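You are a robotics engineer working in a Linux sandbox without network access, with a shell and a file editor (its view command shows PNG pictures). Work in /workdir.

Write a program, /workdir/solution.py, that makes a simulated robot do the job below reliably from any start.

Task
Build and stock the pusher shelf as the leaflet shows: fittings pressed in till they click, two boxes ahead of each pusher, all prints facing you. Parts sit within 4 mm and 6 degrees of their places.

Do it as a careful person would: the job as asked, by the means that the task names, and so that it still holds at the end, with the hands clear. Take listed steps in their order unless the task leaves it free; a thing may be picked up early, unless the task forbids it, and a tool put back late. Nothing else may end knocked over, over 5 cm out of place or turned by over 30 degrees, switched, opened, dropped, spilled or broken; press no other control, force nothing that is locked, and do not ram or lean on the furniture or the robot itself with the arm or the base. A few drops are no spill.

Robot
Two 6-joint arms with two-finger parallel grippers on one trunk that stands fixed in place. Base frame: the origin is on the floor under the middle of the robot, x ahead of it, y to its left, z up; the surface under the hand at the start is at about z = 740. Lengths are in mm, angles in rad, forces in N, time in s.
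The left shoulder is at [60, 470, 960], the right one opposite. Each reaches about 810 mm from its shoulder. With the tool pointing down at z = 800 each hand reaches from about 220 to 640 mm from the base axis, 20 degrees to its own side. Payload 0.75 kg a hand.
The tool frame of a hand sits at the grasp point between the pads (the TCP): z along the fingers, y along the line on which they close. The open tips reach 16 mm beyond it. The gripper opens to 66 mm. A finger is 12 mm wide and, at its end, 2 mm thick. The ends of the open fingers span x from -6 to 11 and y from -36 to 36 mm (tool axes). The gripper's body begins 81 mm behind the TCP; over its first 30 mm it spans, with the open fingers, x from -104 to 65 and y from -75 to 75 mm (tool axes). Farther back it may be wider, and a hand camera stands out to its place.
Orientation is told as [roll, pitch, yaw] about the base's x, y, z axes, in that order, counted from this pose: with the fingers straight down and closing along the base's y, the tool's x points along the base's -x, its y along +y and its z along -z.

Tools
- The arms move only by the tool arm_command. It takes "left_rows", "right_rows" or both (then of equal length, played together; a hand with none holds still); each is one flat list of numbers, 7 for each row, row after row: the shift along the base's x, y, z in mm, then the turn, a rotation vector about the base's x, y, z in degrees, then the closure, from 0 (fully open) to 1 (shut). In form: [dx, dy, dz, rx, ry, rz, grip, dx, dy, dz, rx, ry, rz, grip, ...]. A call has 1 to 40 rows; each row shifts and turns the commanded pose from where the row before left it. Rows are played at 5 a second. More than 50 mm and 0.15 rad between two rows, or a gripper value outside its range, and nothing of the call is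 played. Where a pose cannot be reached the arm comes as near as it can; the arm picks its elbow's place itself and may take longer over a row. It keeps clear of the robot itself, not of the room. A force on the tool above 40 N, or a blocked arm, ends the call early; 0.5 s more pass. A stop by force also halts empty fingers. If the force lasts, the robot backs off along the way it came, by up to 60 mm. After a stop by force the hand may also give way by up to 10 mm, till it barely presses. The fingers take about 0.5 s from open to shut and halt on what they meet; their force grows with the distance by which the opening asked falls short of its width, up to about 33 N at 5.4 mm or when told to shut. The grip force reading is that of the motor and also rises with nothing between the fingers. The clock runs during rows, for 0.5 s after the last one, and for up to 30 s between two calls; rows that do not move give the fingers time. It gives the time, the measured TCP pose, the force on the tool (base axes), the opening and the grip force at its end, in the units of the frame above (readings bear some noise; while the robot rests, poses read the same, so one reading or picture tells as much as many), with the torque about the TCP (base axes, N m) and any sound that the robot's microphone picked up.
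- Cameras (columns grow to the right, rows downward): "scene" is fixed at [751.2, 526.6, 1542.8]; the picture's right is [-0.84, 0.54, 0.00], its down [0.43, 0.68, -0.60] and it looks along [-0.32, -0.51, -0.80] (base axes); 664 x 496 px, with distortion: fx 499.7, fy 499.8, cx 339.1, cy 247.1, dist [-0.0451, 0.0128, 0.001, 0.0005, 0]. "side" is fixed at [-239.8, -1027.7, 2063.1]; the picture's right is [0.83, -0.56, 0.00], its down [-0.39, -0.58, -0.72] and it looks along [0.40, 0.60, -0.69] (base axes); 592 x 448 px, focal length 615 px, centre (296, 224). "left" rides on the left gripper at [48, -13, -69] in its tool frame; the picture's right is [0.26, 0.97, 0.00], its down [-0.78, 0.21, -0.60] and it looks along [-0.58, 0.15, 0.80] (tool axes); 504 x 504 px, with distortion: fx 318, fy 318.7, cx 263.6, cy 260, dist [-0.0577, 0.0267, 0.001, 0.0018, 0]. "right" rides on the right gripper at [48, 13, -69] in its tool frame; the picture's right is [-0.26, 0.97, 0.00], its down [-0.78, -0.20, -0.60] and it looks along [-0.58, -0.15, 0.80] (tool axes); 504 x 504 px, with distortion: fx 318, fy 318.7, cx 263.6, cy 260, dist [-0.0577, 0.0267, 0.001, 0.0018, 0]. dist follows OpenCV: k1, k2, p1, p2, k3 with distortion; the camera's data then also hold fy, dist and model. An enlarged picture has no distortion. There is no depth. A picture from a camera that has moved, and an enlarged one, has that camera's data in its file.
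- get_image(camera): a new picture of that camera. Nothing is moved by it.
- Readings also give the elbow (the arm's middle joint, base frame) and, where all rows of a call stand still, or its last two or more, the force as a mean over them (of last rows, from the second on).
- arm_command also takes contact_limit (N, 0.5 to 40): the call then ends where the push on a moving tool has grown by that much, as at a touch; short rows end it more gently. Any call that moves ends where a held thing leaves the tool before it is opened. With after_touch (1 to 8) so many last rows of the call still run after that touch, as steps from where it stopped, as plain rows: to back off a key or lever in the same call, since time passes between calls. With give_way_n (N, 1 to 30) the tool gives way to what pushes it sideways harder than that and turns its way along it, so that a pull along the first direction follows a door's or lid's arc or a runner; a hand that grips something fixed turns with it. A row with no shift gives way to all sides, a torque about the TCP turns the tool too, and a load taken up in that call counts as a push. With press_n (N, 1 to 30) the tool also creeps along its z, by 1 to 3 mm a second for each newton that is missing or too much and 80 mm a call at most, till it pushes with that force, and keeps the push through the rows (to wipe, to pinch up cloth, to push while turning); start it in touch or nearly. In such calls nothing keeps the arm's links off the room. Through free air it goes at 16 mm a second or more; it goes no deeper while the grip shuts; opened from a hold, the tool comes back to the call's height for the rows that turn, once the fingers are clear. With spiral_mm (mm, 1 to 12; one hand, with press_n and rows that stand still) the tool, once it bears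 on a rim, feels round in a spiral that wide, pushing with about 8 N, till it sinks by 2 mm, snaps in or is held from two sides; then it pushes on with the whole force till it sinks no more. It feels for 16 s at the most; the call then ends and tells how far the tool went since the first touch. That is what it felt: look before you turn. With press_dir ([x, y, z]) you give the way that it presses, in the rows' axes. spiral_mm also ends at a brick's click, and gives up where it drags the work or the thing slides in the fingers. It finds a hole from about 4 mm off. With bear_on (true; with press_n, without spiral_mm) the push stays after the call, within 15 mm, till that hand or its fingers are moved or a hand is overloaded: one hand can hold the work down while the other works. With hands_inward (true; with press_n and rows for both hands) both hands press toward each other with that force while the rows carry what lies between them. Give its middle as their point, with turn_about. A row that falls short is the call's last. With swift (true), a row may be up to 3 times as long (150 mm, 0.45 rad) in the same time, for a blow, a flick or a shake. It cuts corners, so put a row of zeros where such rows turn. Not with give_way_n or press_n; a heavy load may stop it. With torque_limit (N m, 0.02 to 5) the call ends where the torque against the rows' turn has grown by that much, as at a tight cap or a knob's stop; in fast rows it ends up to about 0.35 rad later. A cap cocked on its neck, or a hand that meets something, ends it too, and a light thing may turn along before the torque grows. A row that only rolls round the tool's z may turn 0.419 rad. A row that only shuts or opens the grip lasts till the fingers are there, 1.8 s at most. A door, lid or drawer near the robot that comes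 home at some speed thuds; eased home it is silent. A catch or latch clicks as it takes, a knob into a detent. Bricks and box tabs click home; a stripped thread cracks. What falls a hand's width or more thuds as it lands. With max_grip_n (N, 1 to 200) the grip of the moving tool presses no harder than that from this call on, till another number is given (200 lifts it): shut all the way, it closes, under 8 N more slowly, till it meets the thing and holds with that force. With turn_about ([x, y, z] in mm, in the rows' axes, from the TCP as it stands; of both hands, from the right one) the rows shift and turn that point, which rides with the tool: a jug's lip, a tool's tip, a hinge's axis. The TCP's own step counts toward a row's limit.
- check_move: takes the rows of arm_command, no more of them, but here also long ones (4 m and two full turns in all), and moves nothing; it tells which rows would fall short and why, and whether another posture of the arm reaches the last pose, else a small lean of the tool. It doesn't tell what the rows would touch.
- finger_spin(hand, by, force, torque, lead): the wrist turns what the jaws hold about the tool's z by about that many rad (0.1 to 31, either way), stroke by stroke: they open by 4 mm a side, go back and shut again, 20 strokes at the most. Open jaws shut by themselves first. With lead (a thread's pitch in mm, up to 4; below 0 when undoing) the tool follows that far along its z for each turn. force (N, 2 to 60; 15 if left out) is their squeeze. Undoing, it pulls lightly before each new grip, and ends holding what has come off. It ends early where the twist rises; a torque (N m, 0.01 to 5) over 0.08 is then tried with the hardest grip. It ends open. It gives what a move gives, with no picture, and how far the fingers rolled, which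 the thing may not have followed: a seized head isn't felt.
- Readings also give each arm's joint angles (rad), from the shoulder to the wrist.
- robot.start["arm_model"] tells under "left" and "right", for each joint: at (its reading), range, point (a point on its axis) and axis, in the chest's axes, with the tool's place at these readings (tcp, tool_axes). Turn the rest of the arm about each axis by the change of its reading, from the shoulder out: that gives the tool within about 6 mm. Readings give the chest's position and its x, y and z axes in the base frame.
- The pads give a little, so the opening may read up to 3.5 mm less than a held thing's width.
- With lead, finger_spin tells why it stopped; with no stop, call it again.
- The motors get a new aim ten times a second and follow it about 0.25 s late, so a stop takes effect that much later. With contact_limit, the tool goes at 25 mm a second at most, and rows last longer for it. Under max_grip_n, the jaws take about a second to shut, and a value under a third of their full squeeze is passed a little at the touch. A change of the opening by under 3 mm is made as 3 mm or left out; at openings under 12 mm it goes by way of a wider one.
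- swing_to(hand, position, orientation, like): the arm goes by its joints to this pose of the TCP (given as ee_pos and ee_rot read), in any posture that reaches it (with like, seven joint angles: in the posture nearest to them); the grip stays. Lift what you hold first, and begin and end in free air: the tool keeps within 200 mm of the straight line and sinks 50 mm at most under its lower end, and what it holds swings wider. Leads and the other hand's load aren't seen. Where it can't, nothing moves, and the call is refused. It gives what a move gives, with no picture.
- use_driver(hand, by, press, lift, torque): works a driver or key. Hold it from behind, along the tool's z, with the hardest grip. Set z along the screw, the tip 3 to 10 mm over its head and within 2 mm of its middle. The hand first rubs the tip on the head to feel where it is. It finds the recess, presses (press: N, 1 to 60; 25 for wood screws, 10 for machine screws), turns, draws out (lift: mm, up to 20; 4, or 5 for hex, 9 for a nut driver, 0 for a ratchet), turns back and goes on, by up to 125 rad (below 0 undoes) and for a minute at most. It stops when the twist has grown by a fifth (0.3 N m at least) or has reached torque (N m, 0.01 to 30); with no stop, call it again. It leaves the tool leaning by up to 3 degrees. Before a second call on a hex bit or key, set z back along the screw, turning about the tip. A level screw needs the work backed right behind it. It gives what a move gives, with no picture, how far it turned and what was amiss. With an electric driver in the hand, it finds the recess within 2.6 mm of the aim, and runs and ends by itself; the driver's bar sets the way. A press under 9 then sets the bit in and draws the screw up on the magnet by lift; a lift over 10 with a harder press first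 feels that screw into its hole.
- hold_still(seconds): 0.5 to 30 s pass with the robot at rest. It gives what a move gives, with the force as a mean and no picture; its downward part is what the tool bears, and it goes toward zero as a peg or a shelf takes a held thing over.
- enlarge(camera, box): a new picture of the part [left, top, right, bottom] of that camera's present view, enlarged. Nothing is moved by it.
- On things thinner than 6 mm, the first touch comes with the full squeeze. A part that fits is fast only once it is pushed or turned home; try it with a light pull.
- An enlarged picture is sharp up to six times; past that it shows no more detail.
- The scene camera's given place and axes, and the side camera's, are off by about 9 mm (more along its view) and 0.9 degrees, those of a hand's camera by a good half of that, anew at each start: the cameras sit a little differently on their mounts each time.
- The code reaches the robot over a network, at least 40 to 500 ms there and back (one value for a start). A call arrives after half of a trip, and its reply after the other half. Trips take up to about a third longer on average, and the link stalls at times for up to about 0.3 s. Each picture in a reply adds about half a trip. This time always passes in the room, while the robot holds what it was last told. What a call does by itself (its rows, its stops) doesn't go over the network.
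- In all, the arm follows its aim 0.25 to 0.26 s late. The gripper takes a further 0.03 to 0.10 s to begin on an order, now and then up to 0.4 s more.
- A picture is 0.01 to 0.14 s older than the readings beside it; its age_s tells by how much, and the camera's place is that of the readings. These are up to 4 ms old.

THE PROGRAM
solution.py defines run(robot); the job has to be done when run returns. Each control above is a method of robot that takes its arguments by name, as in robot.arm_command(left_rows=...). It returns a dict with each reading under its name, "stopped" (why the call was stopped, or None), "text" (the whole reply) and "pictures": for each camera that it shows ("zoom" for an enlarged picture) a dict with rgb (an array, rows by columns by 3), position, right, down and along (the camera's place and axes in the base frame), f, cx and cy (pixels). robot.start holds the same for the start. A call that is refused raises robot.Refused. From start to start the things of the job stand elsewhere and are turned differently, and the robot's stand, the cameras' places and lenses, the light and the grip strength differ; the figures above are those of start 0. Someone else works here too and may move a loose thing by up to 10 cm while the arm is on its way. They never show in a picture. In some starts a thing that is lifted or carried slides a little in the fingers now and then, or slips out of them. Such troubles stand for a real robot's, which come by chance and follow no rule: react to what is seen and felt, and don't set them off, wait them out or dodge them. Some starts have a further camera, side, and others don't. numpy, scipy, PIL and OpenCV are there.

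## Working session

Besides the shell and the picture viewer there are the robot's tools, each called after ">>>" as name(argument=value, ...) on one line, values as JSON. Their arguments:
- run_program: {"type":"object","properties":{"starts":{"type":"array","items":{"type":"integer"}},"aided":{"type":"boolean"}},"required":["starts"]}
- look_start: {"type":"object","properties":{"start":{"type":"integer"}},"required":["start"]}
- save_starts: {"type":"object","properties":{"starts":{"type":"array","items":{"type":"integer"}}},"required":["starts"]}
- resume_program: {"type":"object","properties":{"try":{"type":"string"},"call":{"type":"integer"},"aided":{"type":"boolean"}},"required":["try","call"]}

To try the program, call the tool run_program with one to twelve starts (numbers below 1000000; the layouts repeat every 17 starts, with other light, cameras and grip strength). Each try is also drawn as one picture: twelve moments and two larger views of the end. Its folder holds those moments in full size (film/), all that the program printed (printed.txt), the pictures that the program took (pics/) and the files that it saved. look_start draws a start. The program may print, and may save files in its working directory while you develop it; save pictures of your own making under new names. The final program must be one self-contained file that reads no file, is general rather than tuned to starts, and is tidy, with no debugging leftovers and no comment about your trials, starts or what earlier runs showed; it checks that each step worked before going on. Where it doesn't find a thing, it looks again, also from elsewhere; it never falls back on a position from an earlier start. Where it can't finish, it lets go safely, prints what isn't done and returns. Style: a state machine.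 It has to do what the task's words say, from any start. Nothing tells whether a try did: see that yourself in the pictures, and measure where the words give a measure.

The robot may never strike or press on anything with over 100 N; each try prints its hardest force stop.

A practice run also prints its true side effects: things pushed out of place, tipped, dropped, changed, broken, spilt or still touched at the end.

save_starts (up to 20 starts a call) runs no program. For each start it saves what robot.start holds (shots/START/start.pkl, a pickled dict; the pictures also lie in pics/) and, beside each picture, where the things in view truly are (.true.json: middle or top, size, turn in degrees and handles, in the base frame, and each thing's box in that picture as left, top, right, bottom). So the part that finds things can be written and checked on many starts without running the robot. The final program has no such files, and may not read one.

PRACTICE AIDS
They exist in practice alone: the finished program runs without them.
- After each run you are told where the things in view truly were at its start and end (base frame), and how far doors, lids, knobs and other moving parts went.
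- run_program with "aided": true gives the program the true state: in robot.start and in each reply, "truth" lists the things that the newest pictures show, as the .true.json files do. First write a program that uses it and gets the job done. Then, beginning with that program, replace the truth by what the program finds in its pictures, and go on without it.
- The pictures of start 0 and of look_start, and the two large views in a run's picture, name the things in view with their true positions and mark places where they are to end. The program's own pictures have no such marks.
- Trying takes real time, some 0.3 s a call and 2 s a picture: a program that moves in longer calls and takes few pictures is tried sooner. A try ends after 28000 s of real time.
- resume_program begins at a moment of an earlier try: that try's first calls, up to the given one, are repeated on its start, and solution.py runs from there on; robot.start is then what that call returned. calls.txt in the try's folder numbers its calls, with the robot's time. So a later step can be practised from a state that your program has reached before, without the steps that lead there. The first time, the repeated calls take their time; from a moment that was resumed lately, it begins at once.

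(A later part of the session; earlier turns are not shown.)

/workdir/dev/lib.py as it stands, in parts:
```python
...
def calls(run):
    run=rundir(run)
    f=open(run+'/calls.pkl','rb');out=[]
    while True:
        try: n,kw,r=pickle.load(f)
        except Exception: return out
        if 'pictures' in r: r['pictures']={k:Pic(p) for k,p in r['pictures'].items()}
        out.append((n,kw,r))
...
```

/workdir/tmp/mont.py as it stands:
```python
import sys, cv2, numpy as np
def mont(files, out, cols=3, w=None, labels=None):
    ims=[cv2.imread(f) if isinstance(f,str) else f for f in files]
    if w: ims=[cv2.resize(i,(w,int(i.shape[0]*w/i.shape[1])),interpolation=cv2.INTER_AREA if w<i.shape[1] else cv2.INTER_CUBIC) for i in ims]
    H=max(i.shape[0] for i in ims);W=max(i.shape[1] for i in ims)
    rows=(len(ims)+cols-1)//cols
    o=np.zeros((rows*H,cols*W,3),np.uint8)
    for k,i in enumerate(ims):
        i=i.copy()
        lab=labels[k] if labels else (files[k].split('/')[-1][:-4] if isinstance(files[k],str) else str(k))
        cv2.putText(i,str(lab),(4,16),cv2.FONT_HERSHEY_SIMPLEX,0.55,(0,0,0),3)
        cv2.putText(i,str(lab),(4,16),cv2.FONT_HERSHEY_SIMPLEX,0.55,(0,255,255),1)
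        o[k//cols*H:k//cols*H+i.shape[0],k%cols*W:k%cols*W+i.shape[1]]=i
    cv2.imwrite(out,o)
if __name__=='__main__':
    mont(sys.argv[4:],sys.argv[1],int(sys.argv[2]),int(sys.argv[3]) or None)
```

>>> run_program(starts=[107,108,109,110,111,112,113,114,115,116,117,118], aided=true)

```text
start 107: the program ran to its end; ended at 2782 s after 1435 calls; force stops 2, the hardest at 42 N; side effects: none; picture: runs/054_start107/film.png
truly, at the start (base frame, mm): pusher shelf deck middle [584.0, 56.0, 748.0], turned -88.0 degrees; eye cream box middle [406.0, 319.0, 781.0], turned -19.0 degrees; eye cream box middle [438.0, -94.0, 781.0], turned -5.0 degrees; neck cream box middle [772.0, 390.0, 781.0], turned -71.0 degrees; neck cream box middle [414.0, -194.0, 781.0], turned 5.0 degrees; hand cream box middle [317.0, 232.0, 781.0], turned -101.0 degrees; hand cream box middle [401.0, -279.0, 781.0], turned -153.0 degrees; price strip middle [394.0, 131.0, 764.0], turned -96.0 degrees; lane divider middle [630.0, 243.0, 745.0], turned -99.0 degrees; lane divider middle [571.0, 367.0, 745.0], turned 18.0 degrees; lane divider middle [439.0, 440.0, 745.0], turned -68.0 degrees; lane divider middle [324.0, 392.0, 745.0], turned -175.0 degrees; front fence middle [434.0, 127.0, 771.0], turned -96.0 degrees; pusher track middle [598.0, -103.0, 750.0], turned -95.0 degrees; pusher track middle [552.0, -171.0, 750.0], turned -87.0 degrees; pusher track middle [571.0, -254.0, 750.0], turned 61.0 degrees
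truly, at the end (base frame, mm): pusher shelf deck middle [621.0, -171.0, 748.0], turned -92.0 degrees; eye cream box middle [570.0, -100.0, 801.0], turned -92.0 degrees; eye cream box middle [598.0, -99.0, 801.0], turned -92.0 degrees; neck cream box middle [568.0, -157.0, 801.0], turned -92.0 degrees; neck cream box middle [597.0, -156.0, 801.0], turned -92.0 degrees; hand cream box middle [567.0, -209.0, 801.0], turned -92.0 degrees; hand cream box middle [595.0, -212.0, 801.0], turned -92.0 degrees; price strip middle [395.0, -154.0, 741.0], turned -90.0 degrees; lane divider middle [627.0, -241.0, 773.0], turned -92.0 degrees; lane divider middle [631.0, -130.0, 773.0], turned 88.0 degrees; lane divider middle [633.0, -74.0, 773.0], turned 88.0 degrees; lane divider middle [629.0, -186.0, 773.0], turned -92.0 degrees; front fence middle [553.0, -155.0, 773.0], turned -92.0 degrees; pusher track middle [630.0, -158.0, 762.0], turned -92.0 degrees; pusher track middle [628.0, -213.0, 762.0], turned -92.0 degrees; pusher track middle [632.0, -102.0, 762.0], turned -92.0 degrees
The right track is in.
Trouble: the track is not where it was
The middle track is in.
The left track is in.
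The divider 1 is in.
The divider 2 is in.
The divider 3 is in.
The divider 4 is in.
Trouble: the fence has been moved
The fence is in.
The first teal box is in.
The second teal box is in.
The first purple box is in.
The second purple box is in.
The first orange box is in.
The second orange box is in.
Trouble: the right arm was stopped: stopped in row 8 (right hand): the force on the tool passed its limit at 42 N (the readings are from after the stop); the commanded pose is now the measured one
Trouble: the right arm was stopped: stopped in row 9 (right hand): the force on the tool passed its limit at 40 N (the readings are from after the stop); the commanded pose is now the measured one
Trouble: the price strip does not go in
Trouble: the price strip does not go in
Trouble: there is no way to go on with the price strip
Trouble: there is no way to go on with the price strip
Trouble: there is no way to go on with the price strip
Trouble: there is no way to go on with the price strip
Trouble: there is no way to go on with the price strip
Trouble: there is no way to go on with the price strip
Not done: price strip, flag

start 108: the program ran to its end; ended at 1810 s after 933 calls; force stops 0; side effects: none; picture: runs/054_start108/film.png
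truly, at the start (base frame, mm): pusher shelf deck middle [560.0, 13.0, 748.0], turned -88.0 degrees; eye cream box middle [300.0, 296.0, 781.0], turned -141.0 degrees; eye cream box middle [420.0, -206.0, 781.0], turned -93.0 degrees; neck cream box middle [411.0, 285.0, 781.0], turned -31.0 degrees; neck cream box middle [377.0, -276.0, 781.0], turned 145.0 degrees; hand cream box middle [554.0, 402.0, 781.0], turned -21.0 degrees; hand cream box middle [323.0, -190.0, 781.0], turned 148.0 degrees; price strip middle [295.0, 102.0, 764.0], turned -81.0 degrees; lane divider middle [625.0, 241.0, 745.0], turned 1.0 degrees; lane divider middle [463.0, 217.0, 762.0], turned -86.0 degrees; lane divider middle [423.0, 59.0, 745.0], turned 176.0 degrees; lane divider middle [425.0, 353.0, 762.0], turned -89.0 degrees; front fence middle [334.0, 108.0, 771.0], turned -81.0 degrees; pusher track middle [584.0, -155.0, 750.0], turned -86.0 degrees; pusher track middle [548.0, -224.0, 750.0], turned -86.0 degrees; pusher track middle [491.0, -323.0, 751.0], turned 42.0 degrees
truly, at the end (base frame, mm): pusher shelf deck middle [540.0, -157.0, 748.0], turned -90.0 degrees; eye cream box middle [487.0, -86.0, 801.0], turned -90.0 degrees; eye cream box middle [515.0, -85.0, 801.0], turned -90.0 degrees; neck cream box middle [487.0, -141.0, 801.0], turned -90.0 degrees; neck cream box middle [515.0, -142.0, 801.0], turned -90.0 degrees; hand cream box middle [487.0, -198.0, 801.0], turned -90.0 degrees; hand cream box middle [515.0, -199.0, 801.0], turned -90.0 degrees; price strip middle [460.0, -142.0, 764.0], turned -90.0 degrees; lane divider middle [549.0, -115.0, 773.0], turned 90.0 degrees; lane divider middle [548.0, -171.0, 773.0], turned 90.0 degrees; lane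 divider middle [549.0, -59.0, 773.0], turned -91.0 degrees; lane divider middle [548.0, -227.0, 773.0], turned 90.0 degrees; front fence middle [471.0, -143.0, 773.0], turned -90.0 degrees; pusher track middle [548.0, -143.0, 762.0], turned -90.0 degrees; pusher track middle [548.0, -199.0, 762.0], turned -90.0 degrees; pusher track middle [549.0, -87.0, 762.0], turned -90.0 degrees
The right track is in.
The middle track is in.
The left track is in.
The divider 4 is in.
The divider 3 is in.
The divider 1 is in.
The divider 2 is in.
The fence is in.
The first teal box is in.
The second teal box is in.
The first purple box is in.
The second purple box is in.
The first orange box is in.
The second orange box is in.
The price strip is in.
The flag is in.
The shelf is built and stocked.

start 109: the program ran to its end; ended at 2235 s after 1058 calls; force stops 0; side effects: none; picture: runs/054_start109/film.png
truly, at the start (base frame, mm): pusher shelf deck middle [478.0, 79.0, 748.0], turned 4.0 degrees; eye cream box middle [410.0, 450.0, 781.0], turned -64.0 degrees; eye cream box middle [275.0, -151.0, 781.0], turned 98.0 degrees; neck cream box middle [281.0, 468.0, 781.0], turned 57.0 degrees; neck cream box middle [361.0, -172.0, 781.0], turned 148.0 degrees; hand cream box middle [314.0, 269.0, 781.0], turned -69.0 degrees; hand cream box middle [322.0, -290.0, 781.0], turned 179.0 degrees; price strip middle [268.0, 105.0, 764.0], turned -90.0 degrees; lane divider middle [599.0, 441.0, 745.0], turned 89.0 degrees; lane divider middle [418.0, 300.0, 745.0], turned -154.0 degrees; lane divider middle [274.0, 351.0, 745.0], turned -84.0 degrees; lane divider middle [565.0, 328.0, 745.0], turned -153.0 degrees; front fence middle [308.0, 105.0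, 771.0], turned -90.0 degrees; pusher track middle [421.0, -85.0, 750.0], turned -70.0 degrees; pusher track middle [474.0, -162.0, 750.0], turned -90.0 degrees; pusher track middle [527.0, -215.0, 750.0], turned -88.0 degrees
truly, at the end (base frame, mm): pusher shelf deck middle [426.0, -56.0, 748.0], turned -92.0 degrees; eye cream box middle [376.0, 15.0, 801.0], turned -92.0 degrees; eye cream box middle [404.0, 15.0, 801.0], turned -92.0 degrees; neck cream box middle [374.0, -40.0, 801.0], turned -92.0 degrees; neck cream box middle [402.0, -39.0, 801.0], turned -92.0 degrees; hand cream box middle [372.0, -96.0, 801.0], turned -92.0 degrees; hand cream box middle [400.0, -98.0, 801.0], turned -92.0 degrees; price strip middle [346.0, -39.0, 764.0], turned -92.0 degrees; lane divider middle [434.0, -71.0, 773.0], turned 88.0 degrees; lane divider middle [439.0, 41.0, 773.0], turned 88.0 degrees; lane divider middle [432.0, -127.0, 773.0], turned 88.0 degrees; lane divider middle [436.0, -15.0, 773.0], turned -92.0 degrees; front fence middle [358.0, -40.0, 773.0], turned -92.0 degrees; pusher track middle [433.0, -99.0, 762.0], turned -92.0 degrees; pusher track middle [437.0, 13.0, 762.0], turned -92.0 degrees; pusher track middle [435.0, -43.0, 762.0], turned -92.0 degrees
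The right track is in.
The middle track is in.
The left track is in.
The divider 1 is in.
The divider 2 is in.
The divider 3 is in.
The divider 4 is in.
The fence is in.
The first teal box is in.
The second teal box is in.
The first purple box is in.
The second purple box is in.
The first orange box is in.
The second orange box is in.
The price strip is in.
The flag is in.
The shelf is built and stocked.

start 110: the program ran to its end; ended at 2022 s after 1271 calls; force stops 0; side effects: none; picture: runs/054_start110/film.png
truly, at the start (base frame, mm): pusher shelf deck middle [586.0, 67.0, 748.0], turned -3.0 degrees; eye cream box middle [377.0, 329.0, 781.0], turned 76.0 degrees; eye cream box middle [371.0, -177.0, 781.0], turned -115.0 degrees; neck cream box middle [319.0, 56.0, 781.0], turned -77.0 degrees; neck cream box middle [442.0, -197.0, 781.0], turned -106.0 degrees; hand cream box middle [376.0, 251.0, 781.0], turned -39.0 degrees; hand cream box middle [461.0, -287.0, 781.0], turned 60.0 degrees; price strip middle [370.0, 93.0, 764.0], turned -89.0 degrees; lane divider middle [513.0, 262.0, 745.0], turned 28.0 degrees; lane divider middle [684.0, 275.0, 745.0], turned 87.0 degrees; lane divider middle [495.0, 446.0, 745.0], turned -88.0 degrees; lane divider middle [670.0, 377.0, 762.0], turned -73.0 degrees; front fence middle [410.0, 94.0, 771.0], turned -89.0 degrees; pusher track middle [567.0, -102.0, 750.0], turned 86.0 degrees; pusher track middle [573.0, -166.0, 750.0], turned -84.0 degrees; pusher track middle [562.0, -281.0, 751.0], turned -25.0 degrees
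truly, at the end (base frame, mm): pusher shelf deck middle [534.0, -157.0, 748.0], turned -87.0 degrees; eye cream box middle [477.0, -91.0, 801.0], turned -87.0 degrees; eye cream box middle [505.0, -90.0, 801.0], turned -87.0 degrees; neck cream box middle [480.0, -147.0, 801.0], turned -87.0 degrees; neck cream box middle [508.0, -145.0, 801.0], turned -87.0 degrees; hand cream box middle [483.0, -202.0, 801.0], turned -87.0 degrees; hand cream box middle [511.0, -201.0, 801.0], turned -87.0 degrees; price strip middle [452.0, -147.0, 764.0], turned -87.0 degrees; lane divider middle [540.0, -115.0, 773.0], turned 93.0 degrees; lane divider middle [543.0, -171.0, 773.0], turned 93.0 degrees; lane divider middle [537.0, -59.0, 773.0], turned 93.0 degrees; lane divider middle [546.0, -227.0, 773.0], turned -87.0 degrees; front fence middle [464.0, -147.0, 773.0], turned -87.0 degrees; pusher track middle [545.0, -199.0, 762.0], turned -87.0 degrees; pusher track middle [538.0, -87.0, 762.0], turned -87.0 degrees; pusher track middle [541.0, -143.0, 762.0], turned -87.0 degrees
Trouble: the purple has left the right hand
Trouble: the deck does not come to its place
The right track is in.
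The middle track is in.
The left track is in.
The divider 1 is in.
The divider 2 is in.
The divider 4 is in.
The divider 3 is in.
The fence is in.
The first teal box is in.
The second teal box is in.
The first purple box is in.
The second purple box is in.
The first orange box is in.
The second orange box is in.
The price strip is in.
The flag is in.
The shelf is built and stocked.

start 111: the program ran to its end; ended at 1757 s after 1077 calls; force stops 0; side effects: none; picture: runs/054_start111/film.png
truly, at the start (base frame, mm): pusher shelf deck middle [557.0, 64.0, 748.0], turned -90.0 degrees; eye cream box middle [384.0, 266.0, 781.0], turned 158.0 degrees; eye cream box middle [331.0, -122.0, 781.0], turned -8.0 degrees; neck cream box middle [341.0, 389.0, 781.0], turned -113.0 degrees; neck cream box middle [457.0, -234.0, 781.0], turned 101.0 degrees; hand cream box middle [315.0, 108.0, 781.0], turned -103.0 degrees; hand cream box middle [437.0, -101.0, 781.0], turned 79.0 degrees; price strip middle [365.0, 113.0, 764.0], turned -89.0 degrees; lane divider middle [657.0, 249.0, 745.0], turned 117.0 degrees; lane divider middle [491.0, 287.0, 745.0], turned 175.0 degrees; lane divider middle [683.0, 390.0, 745.0], turned -15.0 degrees; lane divider middle [509.0, 409.0, 745.0], turned 80.0 degrees; front fence middle [405.0, 113.0, 771.0], turned -89.0 degrees; pusher track middle [615.0, -90.0, 750.0], turned -86.0 degrees; pusher track middle [643.0, -167.0, 750.0], turned -92.0 degrees; pusher track middle [576.0, -279.0, 751.0], turned -40.0 degrees
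truly, at the end (base frame, mm): pusher shelf deck middle [547.0, -186.0, 748.0], turned -87.0 degrees; eye cream box middle [491.0, -119.0, 801.0], turned -87.0 degrees; eye cream box middle [519.0, -118.0, 801.0], turned -87.0 degrees; neck cream box middle [494.0, -175.0, 801.0], turned -87.0 degrees; neck cream box middle [522.0, -174.0, 801.0], turned -87.0 degrees; hand cream box middle [497.0, -231.0, 801.0], turned -87.0 degrees; hand cream box middle [525.0, -230.0, 801.0], turned -87.0 degrees; price strip middle [466.0, -176.0, 764.0], turned -87.0 degrees; lane divider middle [557.0, -199.0, 773.0], turned 93.0 degrees; lane divider middle [551.0, -88.0, 773.0], turned 93.0 degrees; lane divider middle [559.0, -255.0, 773.0], turned -87.0 degrees; lane divider middle [554.0, -143.0, 773.0], turned 93.0 degrees; front fence middle [478.0, -175.0, 773.0], turned -87.0 degrees; pusher track middle [558.0, -227.0, 762.0], turned -87.0 degrees; pusher track middle [555.0, -171.0, 762.0], turned -87.0 degrees; pusher track middle [552.0, -115.0, 762.0], turned -87.0 degrees
The right track is in.
The middle track is in.
The left track is in.
The divider 1 is in.
The divider 2 is in.
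The divider 3 is in.
The divider 4 is in.
The fence is in.
Trouble: the first teal box stands on something
Trouble: the first teal box stands on something
The first teal box is in.
The second teal box is in.
The first purple box is in.
The second purple box is in.
The first orange box is in.
The second orange box is in.
The price strip is in.
The flag is in.
The shelf is built and stocked.

start 112: the program ran to its end; ended at 1764 s after 1004 calls; force stops 0; side effects: none; picture: runs/054_start112/film.png
truly, at the start (base frame, mm): pusher shelf deck middle [569.0, 12.0, 748.0], turned 8.0 degrees; eye cream box middle [357.0, 192.0, 781.0], turned -100.0 degrees; eye cream box middle [278.0, -285.0, 781.0], turned -180.0 degrees; neck cream box middle [331.0, 275.0, 781.0], turned 115.0 degrees; neck cream box middle [410.0, -140.0, 781.0], turned 82.0 degrees; hand cream box middle [304.0, 349.0, 781.0], turned 155.0 degrees; hand cream box middle [544.0, -267.0, 781.0], turned 163.0 degrees; price strip middle [298.0, 18.0, 764.0], turned -90.0 degrees; lane divider middle [486.0, 173.0, 745.0], turned 91.0 degrees; lane divider middle [679.0, 348.0, 745.0], turned -10.0 degrees; lane divider middle [547.0, 262.0, 745.0], turned 65.0 degrees; lane divider middle [559.0, 371.0, 745.0], turned -53.0 degrees; front fence middle [338.0, 18.0, 771.0], turned -90.0 degrees; pusher track middle [609.0, -147.0, 750.0], turned -106.0 degrees; pusher track middle [442.0, -207.0, 750.0], turned -96.0 degrees; pusher track middle [390.0, -338.0, 751.0], turned -49.0 degrees
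truly, at the end (base frame, mm): pusher shelf deck middle [469.0, -93.0, 748.0], turned -91.0 degrees; eye cream box middle [417.0, -23.0, 801.0], turned -91.0 degrees; eye cream box middle [445.0, -22.0, 801.0], turned -91.0 degrees; neck cream box middle [416.0, -76.0, 801.0], turned -91.0 degrees; neck cream box middle [444.0, -78.0, 801.0], turned -91.0 degrees; hand cream box middle [416.0, -132.0, 802.0], turned -91.0 degrees; hand cream box middle [444.0, -136.0, 801.0], turned -91.0 degrees; price strip middle [389.0, -78.0, 764.0], turned -91.0 degrees; lane divider middle [478.0, -51.0, 773.0], turned 89.0 degrees; lane divider middle [477.0, -163.0, 773.0], turned 89.0 degrees; lane divider middle [477.0, -107.0, 773.0], turned 89.0 degrees; lane divider middle [479.0, 5.0, 773.0], turned -91.0 degrees; front fence middle [400.0, -78.0, 773.0], turned -91.0 degrees; pusher track middle [478.0, -79.0, 762.0], turned -90.0 degrees; pusher track middle [477.0, -135.0, 762.0], turned -91.0 degrees; pusher track middle [478.0, -23.0, 762.0], turned -91.0 degrees
The right track is in.
The middle track is in.
The left track is in.
The divider 1 is in.
The divider 2 is in.
The divider 3 is in.
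The divider 4 is in.
The fence is in.
The first teal box is in.
The second teal box is in.
The first purple box is in.
The second purple box is in.
The first orange box is in.
The second orange box is in.
The price strip is in.
The flag is in.
The shelf is built and stocked.

start 113: the program ran to its end; ended at 1825 s after 1001 calls; force stops 0; side effects: none; picture: runs/054_start113/film.png
truly, at the start (base frame, mm): pusher shelf deck middle [546.0, 15.0, 748.0], turned -170.0 degrees; eye cream box middle [303.0, 223.0, 781.0], turned -13.0 degrees; eye cream box middle [322.0, -111.0, 781.0], turned 175.0 degrees; neck cream box middle [380.0, 233.0, 781.0], turned 38.0 degrees; neck cream box middle [274.0, 35.0, 781.0], turned -101.0 degrees; hand cream box middle [530.0, 288.0, 781.0], turned -17.0 degrees; hand cream box middle [329.0, -238.0, 781.0], turned -85.0 degrees; price strip middle [325.0, 82.0, 764.0], turned -91.0 degrees; lane divider middle [523.0, 186.0, 745.0], turned 89.0 degrees; lane divider middle [510.0, 234.0, 762.0], turned -91.0 degrees; lane divider middle [480.0, 391.0, 745.0], turned -79.0 degrees; lane divider middle [614.0, 361.0, 745.0], turned -9.0 degrees; front fence middle [365.0, 82.0, 771.0], turned -91.0 degrees; pusher track middle [466.0, -152.0, 750.0], turned -97.0 degrees; pusher track middle [547.0, -226.0, 750.0], turned -92.0 degrees; pusher track middle [471.0, -333.0, 751.0], turned -146.0 degrees
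truly, at the end (base frame, mm): pusher shelf deck middle [511.0, -106.0, 748.0], turned -90.0 degrees; eye cream box middle [457.0, -36.0, 801.0], turned -90.0 degrees; eye cream box middle [485.0, -37.0, 801.0], turned -90.0 degrees; neck cream box middle [458.0, -93.0, 801.0], turned -90.0 degrees; neck cream box middle [486.0, -93.0, 801.0], turned -90.0 degrees; hand cream box middle [458.0, -148.0, 801.0], turned -89.0 degrees; hand cream box middle [486.0, -147.0, 801.0], turned -89.0 degrees; price strip middle [429.0, -92.0, 764.0], turned -90.0 degrees; lane divider middle [519.0, -64.0, 773.0], turned 91.0 degrees; lane divider middle [520.0, -176.0, 773.0], turned 90.0 degrees; lane divider middle [518.0, -8.0, 773.0], turned 90.0 degrees; lane divider middle [519.0, -120.0, 773.0], turned -90.0 degrees; front fence middle [442.0, -93.0, 773.0], turned -90.0 degrees; pusher track middle [519.0, -36.0, 762.0], turned -90.0 degrees; pusher track middle [520.0, -148.0, 762.0], turned -89.0 degrees; pusher track middle [519.0, -92.0, 762.0], turned -90.0 degrees
Trouble: the deck has been moved
The right track is in.
The middle track is in.
The left track is in.
The divider 1 is in.
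The divider 4 is in.
The divider 2 is in.
The divider 3 is in.
The fence is in.
The first teal box is in.
The second teal box is in.
The first purple box is in.
The second purple box is in.
The first orange box is in.
The second orange box is in.
The price strip is in.
The flag is in.
The shelf is built and stocked.

start 114: the program ran to its end; ended at 1975 s after 1065 calls; force stops 0; side effects: none; picture: runs/054_start114/film.png
truly, at the start (base frame, mm): pusher shelf deck middle [529.0, -1.0, 748.0], turned -180.0 degrees; eye cream box middle [385.0, 262.0, 781.0], turned 113.0 degrees; eye cream box middle [359.0, -299.0, 781.0], turned 92.0 degrees; neck cream box middle [446.0, 219.0, 781.0], turned -63.0 degrees; neck cream box middle [377.0, -159.0, 781.0], turned 77.0 degrees; hand cream box middle [315.0, 301.0, 781.0], turned -172.0 degrees; hand cream box middle [306.0, -98.0, 781.0], turned 141.0 degrees; price strip middle [308.0, 113.0, 764.0], turned -84.0 degrees; lane divider middle [366.0, 381.0, 745.0], turned 102.0 degrees; lane divider middle [558.0, 247.0, 745.0], turned 70.0 degrees; lane divider middle [571.0, 145.0, 745.0], turned -88.0 degrees; lane divider middle [595.0, 352.0, 745.0], turned 86.0 degrees; front fence middle [347.0, 117.0, 771.0], turned -84.0 degrees; pusher track middle [529.0, -132.0, 750.0], turned -96.0 degrees; pusher track middle [497.0, -217.0, 750.0], turned -116.0 degrees; pusher track middle [471.0, -303.0, 750.0], turned -91.0 degrees
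truly, at the end (base frame, mm): pusher shelf deck middle [500.0, -112.0, 748.0], turned -91.0 degrees; eye cream box middle [448.0, -42.0, 801.0], turned -91.0 degrees; eye cream box middle [476.0, -41.0, 801.0], turned -91.0 degrees; neck cream box middle [447.0, -98.0, 801.0], turned -91.0 degrees; neck cream box middle [475.0, -97.0, 801.0], turned -91.0 degrees; hand cream box middle [447.0, -153.0, 801.0], turned -91.0 degrees; hand cream box middle [475.0, -154.0, 801.0], turned -91.0 degrees; price strip middle [419.0, -96.0, 764.0], turned -91.0 degrees; lane divider middle [510.0, -14.0, 773.0], turned -91.0 degrees; lane divider middle [508.0, -182.0, 773.0], turned -91.0 degrees; lane divider middle [509.0, -70.0, 773.0], turned 89.0 degrees; lane divider middle [509.0, -126.0, 773.0], turned 89.0 degrees; front fence middle [431.0, -97.0, 773.0], turned -91.0 degrees; pusher track middle [508.0, -154.0, 762.0], turned -91.0 degrees; pusher track middle [510.0, -42.0, 762.0], turned -91.0 degrees; pusher track middle [509.0, -98.0, 762.0], turned -91.0 degrees
The right track is in.
The middle track is in.
The left track is in.
The divider 1 is in.
The divider 2 is in.
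The divider 3 is in.
The divider 4 is in.
The fence is in.
The first teal box is in.
The second teal box is in.
The first purple box is in.
The second purple box is in.
The first orange box is in.
The second orange box is in.
The price strip is in.
The flag is in.
The shelf is built and stocked.

start 115: the program ran to its end; ended at 1596 s after 939 calls; force stops 0; side effects: none; picture: runs/054_start115/film.png
truly, at the start (base frame, mm): pusher shelf deck middle [525.0, 28.0, 748.0], turned -90.0 degrees; eye cream box middle [394.0, 300.0, 781.0], turned -17.0 degrees; eye cream box middle [477.0, -146.0, 781.0], turned 49.0 degrees; neck cream box middle [330.0, 379.0, 781.0], turned -11.0 degrees; neck cream box middle [346.0, -163.0, 781.0], turned -122.0 degrees; hand cream box middle [400.0, 377.0, 781.0], turned 6.0 degrees; hand cream box middle [370.0, -253.0, 781.0], turned -92.0 degrees; price strip middle [286.0, 49.0, 764.0], turned -91.0 degrees; lane divider middle [592.0, 191.0, 762.0], turned -72.0 degrees; lane divider middle [347.0, 208.0, 745.0], turned 111.0 degrees; lane divider middle [517.0, 286.0, 762.0], turned -113.0 degrees; lane divider middle [722.0, 341.0, 745.0], turned -80.0 degrees; front fence middle [326.0, 48.0, 771.0], turned -91.0 degrees; pusher track middle [590.0, -153.0, 750.0], turned 84.0 degrees; pusher track middle [578.0, -227.0, 750.0], turned -89.0 degrees; pusher track middle [473.0, -310.0, 750.0], turned -67.0 degrees
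truly, at the end (base frame, mm): pusher shelf deck middle [481.0, -89.0, 748.0], turned -90.0 degrees; eye cream box middle [428.0, -20.0, 801.0], turned -90.0 degrees; eye cream box middle [456.0, -20.0, 801.0], turned -90.0 degrees; neck cream box middle [428.0, -74.0, 801.0], turned -90.0 degrees; neck cream box middle [456.0, -76.0, 801.0], turned -90.0 degrees; hand cream box middle [428.0, -132.0, 801.0], turned -90.0 degrees; hand cream box middle [456.0, -132.0, 801.0], turned -90.0 degrees; price strip middle [400.0, -75.0, 764.0], turned -90.0 degrees; lane divider middle [490.0, -159.0, 773.0], turned -89.0 degrees; lane divider middle [489.0, 9.0, 773.0], turned -90.0 degrees; lane divider middle [490.0, -103.0, 773.0], turned -90.0 degrees; lane divider middle [489.0, -47.0, 773.0], turned -90.0 degrees; front fence middle [412.0, -75.0, 773.0], turned -90.0 degrees; pusher track middle [490.0, -75.0, 762.0], turned -90.0 degrees; pusher track middle [490.0, -131.0, 762.0], turned -90.0 degrees; pusher track middle [489.0, -19.0, 762.0], turned -90.0 degrees
The right track is in.
The middle track is in.
The left track is in.
The divider 3 is in.
The divider 4 is in.
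The divider 1 is in.
The divider 2 is in.
The fence is in.
The first teal box is in.
The second teal box is in.
The first purple box is in.
The second purple box is in.
The first orange box is in.
The second orange box is in.
The price strip is in.
The flag is in.
The shelf is built and stocked.

start 116: the program ran to its end; ended at 1969 s after 1124 calls; force stops 1, the hardest at 43 N; side effects: none; picture: runs/054_start116/film.png
truly, at the start (base frame, mm): pusher shelf deck middle [601.0, 80.0, 748.0], turned -146.0 degrees; eye cream box middle [477.0, 416.0, 781.0], turned -91.0 degrees; eye cream box middle [366.0, -208.0, 781.0], turned -149.0 degrees; neck cream box middle [391.0, 411.0, 781.0], turned 127.0 degrees; neck cream box middle [351.0, -67.0, 781.0], turned 157.0 degrees; hand cream box middle [396.0, 293.0, 781.0], turned -96.0 degrees; hand cream box middle [416.0, -153.0, 781.0], turned -1.0 degrees; price strip middle [341.0, 151.0, 764.0], turned -88.0 degrees; lane divider middle [581.0, 245.0, 762.0], turned -90.0 degrees; lane divider middle [669.0, 300.0, 745.0], turned 104.0 degrees; lane divider middle [501.0, 304.0, 745.0], turned -82.0 degrees; lane divider middle [607.0, 413.0, 745.0], turned 75.0 degrees; front fence middle [381.0, 152.0, 771.0], turned -88.0 degrees; pusher track middle [607.0, -123.0, 750.0], turned -85.0 degrees; pusher track middle [609.0, -182.0, 750.0], turned 92.0 degrees; pusher track middle [611.0, -289.0, 751.0], turned -55.0 degrees
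truly, at the end (base frame, mm): pusher shelf deck middle [541.0, -148.0, 748.0], turned -89.0 degrees; eye cream box middle [487.0, -79.0, 801.0], turned -89.0 degrees; eye cream box middle [515.0, -77.0, 801.0], turned -89.0 degrees; neck cream box middle [488.0, -136.0, 801.0], turned -89.0 degrees; neck cream box middle [515.0, -135.0, 801.0], turned -89.0 degrees; hand cream box middle [488.0, -192.0, 801.0], turned -89.0 degrees; hand cream box middle [516.0, -192.0, 801.0], turned -89.0 degrees; price strip middle [461.0, -135.0, 764.0], turned -89.0 degrees; lane divider middle [550.0, -218.0, 773.0], turned 91.0 degrees; lane divider middle [549.0, -162.0, 773.0], turned 91.0 degrees; lane divider middle [548.0, -50.0, 773.0], turned -89.0 degrees; lane divider middle [549.0, -106.0, 773.0], turned 91.0 degrees; front fence middle [472.0, -135.0, 773.0], turned -89.0 degrees; pusher track middle [550.0, -190.0, 762.0], turned -89.0 degrees; pusher track middle [549.0, -134.0, 762.0], turned -89.0 degrees; pusher track middle [548.0, -78.0, 762.0], turned -89.0 degrees
The right track is in.
The middle track is in.
The left track is in.
The divider 4 is in.
The divider 1 is in.
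The divider 2 is in.
The divider 3 is in.
The fence is in.
The first teal box is in.
The second teal box is in.
The first purple box is in.
The second purple box is in.
The first orange box is in.
The second orange box is in.
Trouble: the right arm was stopped: stopped in row 8 (right hand): the force on the tool passed its limit at 43 N (the readings are from after the stop); the commanded pose is now the measured one
The price strip is in.
The flag is in.
The shelf is built and stocked.

start 117: the program ran to its end; ended at 1707 s after 990 calls; force stops 0; side effects: none; picture: runs/054_start117/film.png
truly, at the start (base frame, mm): pusher shelf deck middle [545.0, 51.0, 748.0], turned -96.0 degrees; eye cream box middle [348.0, 386.0, 781.0], turned 127.0 degrees; eye cream box middle [377.0, -259.0, 781.0], turned 63.0 degrees; neck cream box middle [410.0, 313.0, 781.0], turned 97.0 degrees; neck cream box middle [445.0, -124.0, 781.0], turned -149.0 degrees; hand cream box middle [347.0, 290.0, 781.0], turned 55.0 degrees; hand cream box middle [406.0, -187.0, 781.0], turned -156.0 degrees; price strip middle [350.0, 87.0, 764.0], turned -92.0 degrees; lane divider middle [575.0, 207.0, 762.0], turned -86.0 degrees; lane divider middle [581.0, 241.0, 762.0], turned -90.0 degrees; lane divider middle [546.0, 297.0, 745.0], turned 112.0 degrees; lane divider middle [521.0, 392.0, 745.0], turned 103.0 degrees; front fence middle [390.0, 86.0, 771.0], turned -92.0 degrees; pusher track middle [573.0, -132.0, 750.0], turned -94.0 degrees; pusher track middle [609.0, -199.0, 750.0], turned -97.0 degrees; pusher track middle [475.0, -325.0, 751.0], turned 152.0 degrees
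truly, at the end (base frame, mm): pusher shelf deck middle [551.0, -151.0, 748.0], turned -90.0 degrees; eye cream box middle [497.0, -80.0, 801.0], turned -90.0 degrees; eye cream box middle [525.0, -83.0, 801.0], turned -90.0 degrees; neck cream box middle [497.0, -136.0, 801.0], turned -90.0 degrees; neck cream box middle [525.0, -139.0, 801.0], turned -90.0 degrees; hand cream box middle [498.0, -192.0, 801.0], turned -90.0 degrees; hand cream box middle [526.0, -191.0, 801.0], turned -90.0 degrees; price strip middle [469.0, -137.0, 764.0], turned -90.0 degrees; lane divider middle [559.0, -221.0, 773.0], turned 90.0 degrees; lane divider middle [559.0, -165.0, 773.0], turned 90.0 degrees; lane divider middle [559.0, -109.0, 773.0], turned 90.0 degrees; lane divider middle [559.0, -53.0, 773.0], turned -90.0 degrees; front fence middle [482.0, -137.0, 773.0], turned -90.0 degrees; pusher track middle [559.0, -137.0, 762.0], turned -90.0 degrees; pusher track middle [559.0, -81.0, 762.0], turned -90.0 degrees; pusher track middle [559.0, -193.0, 762.0], turned -90.0 degrees
The right track is in.
The middle track is in.
The left track is in.
The divider 1 is in.
The divider 4 is in.
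The divider 3 is in.
The divider 2 is in.
The fence is in.
The first teal box is in.
The second teal box is in.
The first purple box is in.
The second purple box is in.
The first orange box is in.
The second orange box is in.
The price strip is in.
The flag is in.
The shelf is built and stocked.

start 118: the program ran to its end; ended at 1743 s after 925 calls; force stops 0; side effects: none; picture: runs/054_start118/film.png
truly, at the start (base frame, mm): pusher shelf deck middle [495.0, 16.0, 748.0], turned -84.0 degrees; eye cream box middle [310.0, 260.0, 781.0], turned 75.0 degrees; eye cream box middle [310.0, -283.0, 781.0], turned 137.0 degrees; neck cream box middle [352.0, 359.0, 781.0], turned 41.0 degrees; neck cream box middle [376.0, -278.0, 781.0], turned -102.0 degrees; hand cream box middle [412.0, 239.0, 781.0], turned 166.0 degrees; hand cream box middle [348.0, -174.0, 781.0], turned -43.0 degrees; price strip middle [300.0, 81.0, 764.0], turned -88.0 degrees; lane divider middle [514.0, 168.0, 762.0], turned -93.0 degrees; lane divider middle [532.0, 214.0, 762.0], turned -90.0 degrees; lane divider middle [622.0, 374.0, 745.0], turned 92.0 degrees; lane divider middle [570.0, 288.0, 745.0], turned 103.0 degrees; front fence middle [340.0, 82.0, 771.0], turned -88.0 degrees; pusher track middle [556.0, -143.0, 750.0], turned -87.0 degrees; pusher track middle [594.0, -196.0, 750.0], turned 88.0 degrees; pusher track middle [635.0, -266.0, 750.0], turned 105.0 degrees
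truly, at the end (base frame, mm): pusher shelf deck middle [489.0, -84.0, 748.0], turned -91.0 degrees; eye cream box middle [437.0, -12.0, 801.0], turned -91.0 degrees; eye cream box middle [465.0, -11.0, 801.0], turned -91.0 degrees; neck cream box middle [436.0, -70.0, 801.0], turned -91.0 degrees; neck cream box middle [464.0, -70.0, 801.0], turned -91.0 degrees; hand cream box middle [435.0, -122.0, 802.0], turned -91.0 degrees; hand cream box middle [463.0, -124.0, 801.0], turned -91.0 degrees; price strip middle [410.0, -68.0, 764.0], turned -91.0 degrees; lane divider middle [497.0, -98.0, 773.0], turned 89.0 degrees; lane divider middle [496.0, -154.0, 773.0], turned -91.0 degrees; lane divider middle [498.0, -42.0, 773.0], turned 89.0 degrees; lane divider middle [499.0, 14.0, 773.0], turned 89.0 degrees; front fence middle [420.0, -69.0, 773.0], turned -91.0 degrees; pusher track middle [497.0, -126.0, 762.0], turned -91.0 degrees; pusher track middle [498.0, -70.0, 762.0], turned -91.0 degrees; pusher track middle [498.0, -14.0, 762.0], turned -91.0 degrees
The right track is in.
The middle track is in.
The left track is in.
The divider 4 is in.
The divider 3 is in.
The divider 1 is in.
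The divider 2 is in.
The fence is in.
The first teal box is in.
The second teal box is in.
The first purple box is in.
The second purple box is in.
The first orange box is in.
The second orange box is in.
The price strip is in.
The flag is in.
The shelf is built and stocked.
```

```bash
cd /workdir && export OMP_NUM_THREADS=1 OPENBLAS_NUM_THREADS=1 && cp -r src tmp/src_054; grep -n "strip\|TROUBLE" runs/054_start107/log.txt | cut -c1-200 | tail -50; python3 - <<'E'
exec(open('/workdir/dev/lib.py').read())
C=calls('054_start108')
for c in C[::-1]:
    if c[2].get('truth'): print(c[0],c[2]['truth'][:3]);break
E
```

```text
12:     strip [400.7 132.6 764. ] -96 
157:  TROUBLE in reach the track is not where it was
366:  TROUBLE in reach the fence has been moved
574:[938 t=1898] reach strip price strip score 15 at [400.4 132.3 764. ] legs [('left', 3, 23), ('right', 3, 38)]
597:  TROUBLE in fit_in the right arm was stopped: stopped in row 8 (right hand): the force on the tool passed its limit at 42 N (the readings are from after the stop); the commanded pose is now the m
613:  TROUBLE in fit_in the right arm was stopped: stopped in row 9 (right hand): the force on the tool passed its limit at 40 N (the readings are from after the stop); the commanded pose is now the m
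661:  TROUBLE in fit_in the price strip does not go in
698:  TROUBLE in fit_in the price strip does not go in
705:[1187 t=2296] reach strip None score 45 at [404.  -91.1 758. ] legs [('right', 3, 0)]
717:[1206 t=2330] reach strip None score 41 at [ 415.7 -151.   758. ] legs [('right', 3, 0)]
729:  TROUBLE in choose there is no way to go on with the price strip
734:[1258 t=2428] reach strip None score 40 at [ 394.8 -149.5  741.5] legs [('right', 36, 90)]
748:[1276 t=2466] reach strip None score 38 at [ 398.1 -152.   741.5] legs [('right', 36, 90)]
761:[1296 t=2496] reach strip None score 39 at [ 396.6 -166.6  741.5] legs [('right', 36, 90)]
774:  TROUBLE in choose there is no way to go on with the price strip
779:  TROUBLE in choose there is no way to go on with the price strip
784:  TROUBLE in choose there is no way to go on with the price strip
789:  TROUBLE in choose there is no way to go on with the price strip
794:  TROUBLE in choose there is no way to go on with the price strip
arm_command [{'name': 'pusher shelf deck', 'centre': [540.0, -157.0, 748.0], 'size': [228.0, 177.0, 16.0], 'yaw': -90.0, 'tilt': 0, 'foot_top_z': [740.0, 756.0]}, {'name': 'eye cream box', 'centre': [487.0, -86.0, 801.0], 'size': [48.0, 28.0, 82.0], 'yaw': -90.0, 'tilt': 0, 'foot_top_z': [760.0, 842.0]}, {'name': 'eye cream box', 'centre': [515.0, -85.0, 801.0], 'size': [48.0, 28.0, 82.0], 'yaw': -90.0, 'tilt': 0, 'foot_top_z': [760.0, 842.0]}]
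```

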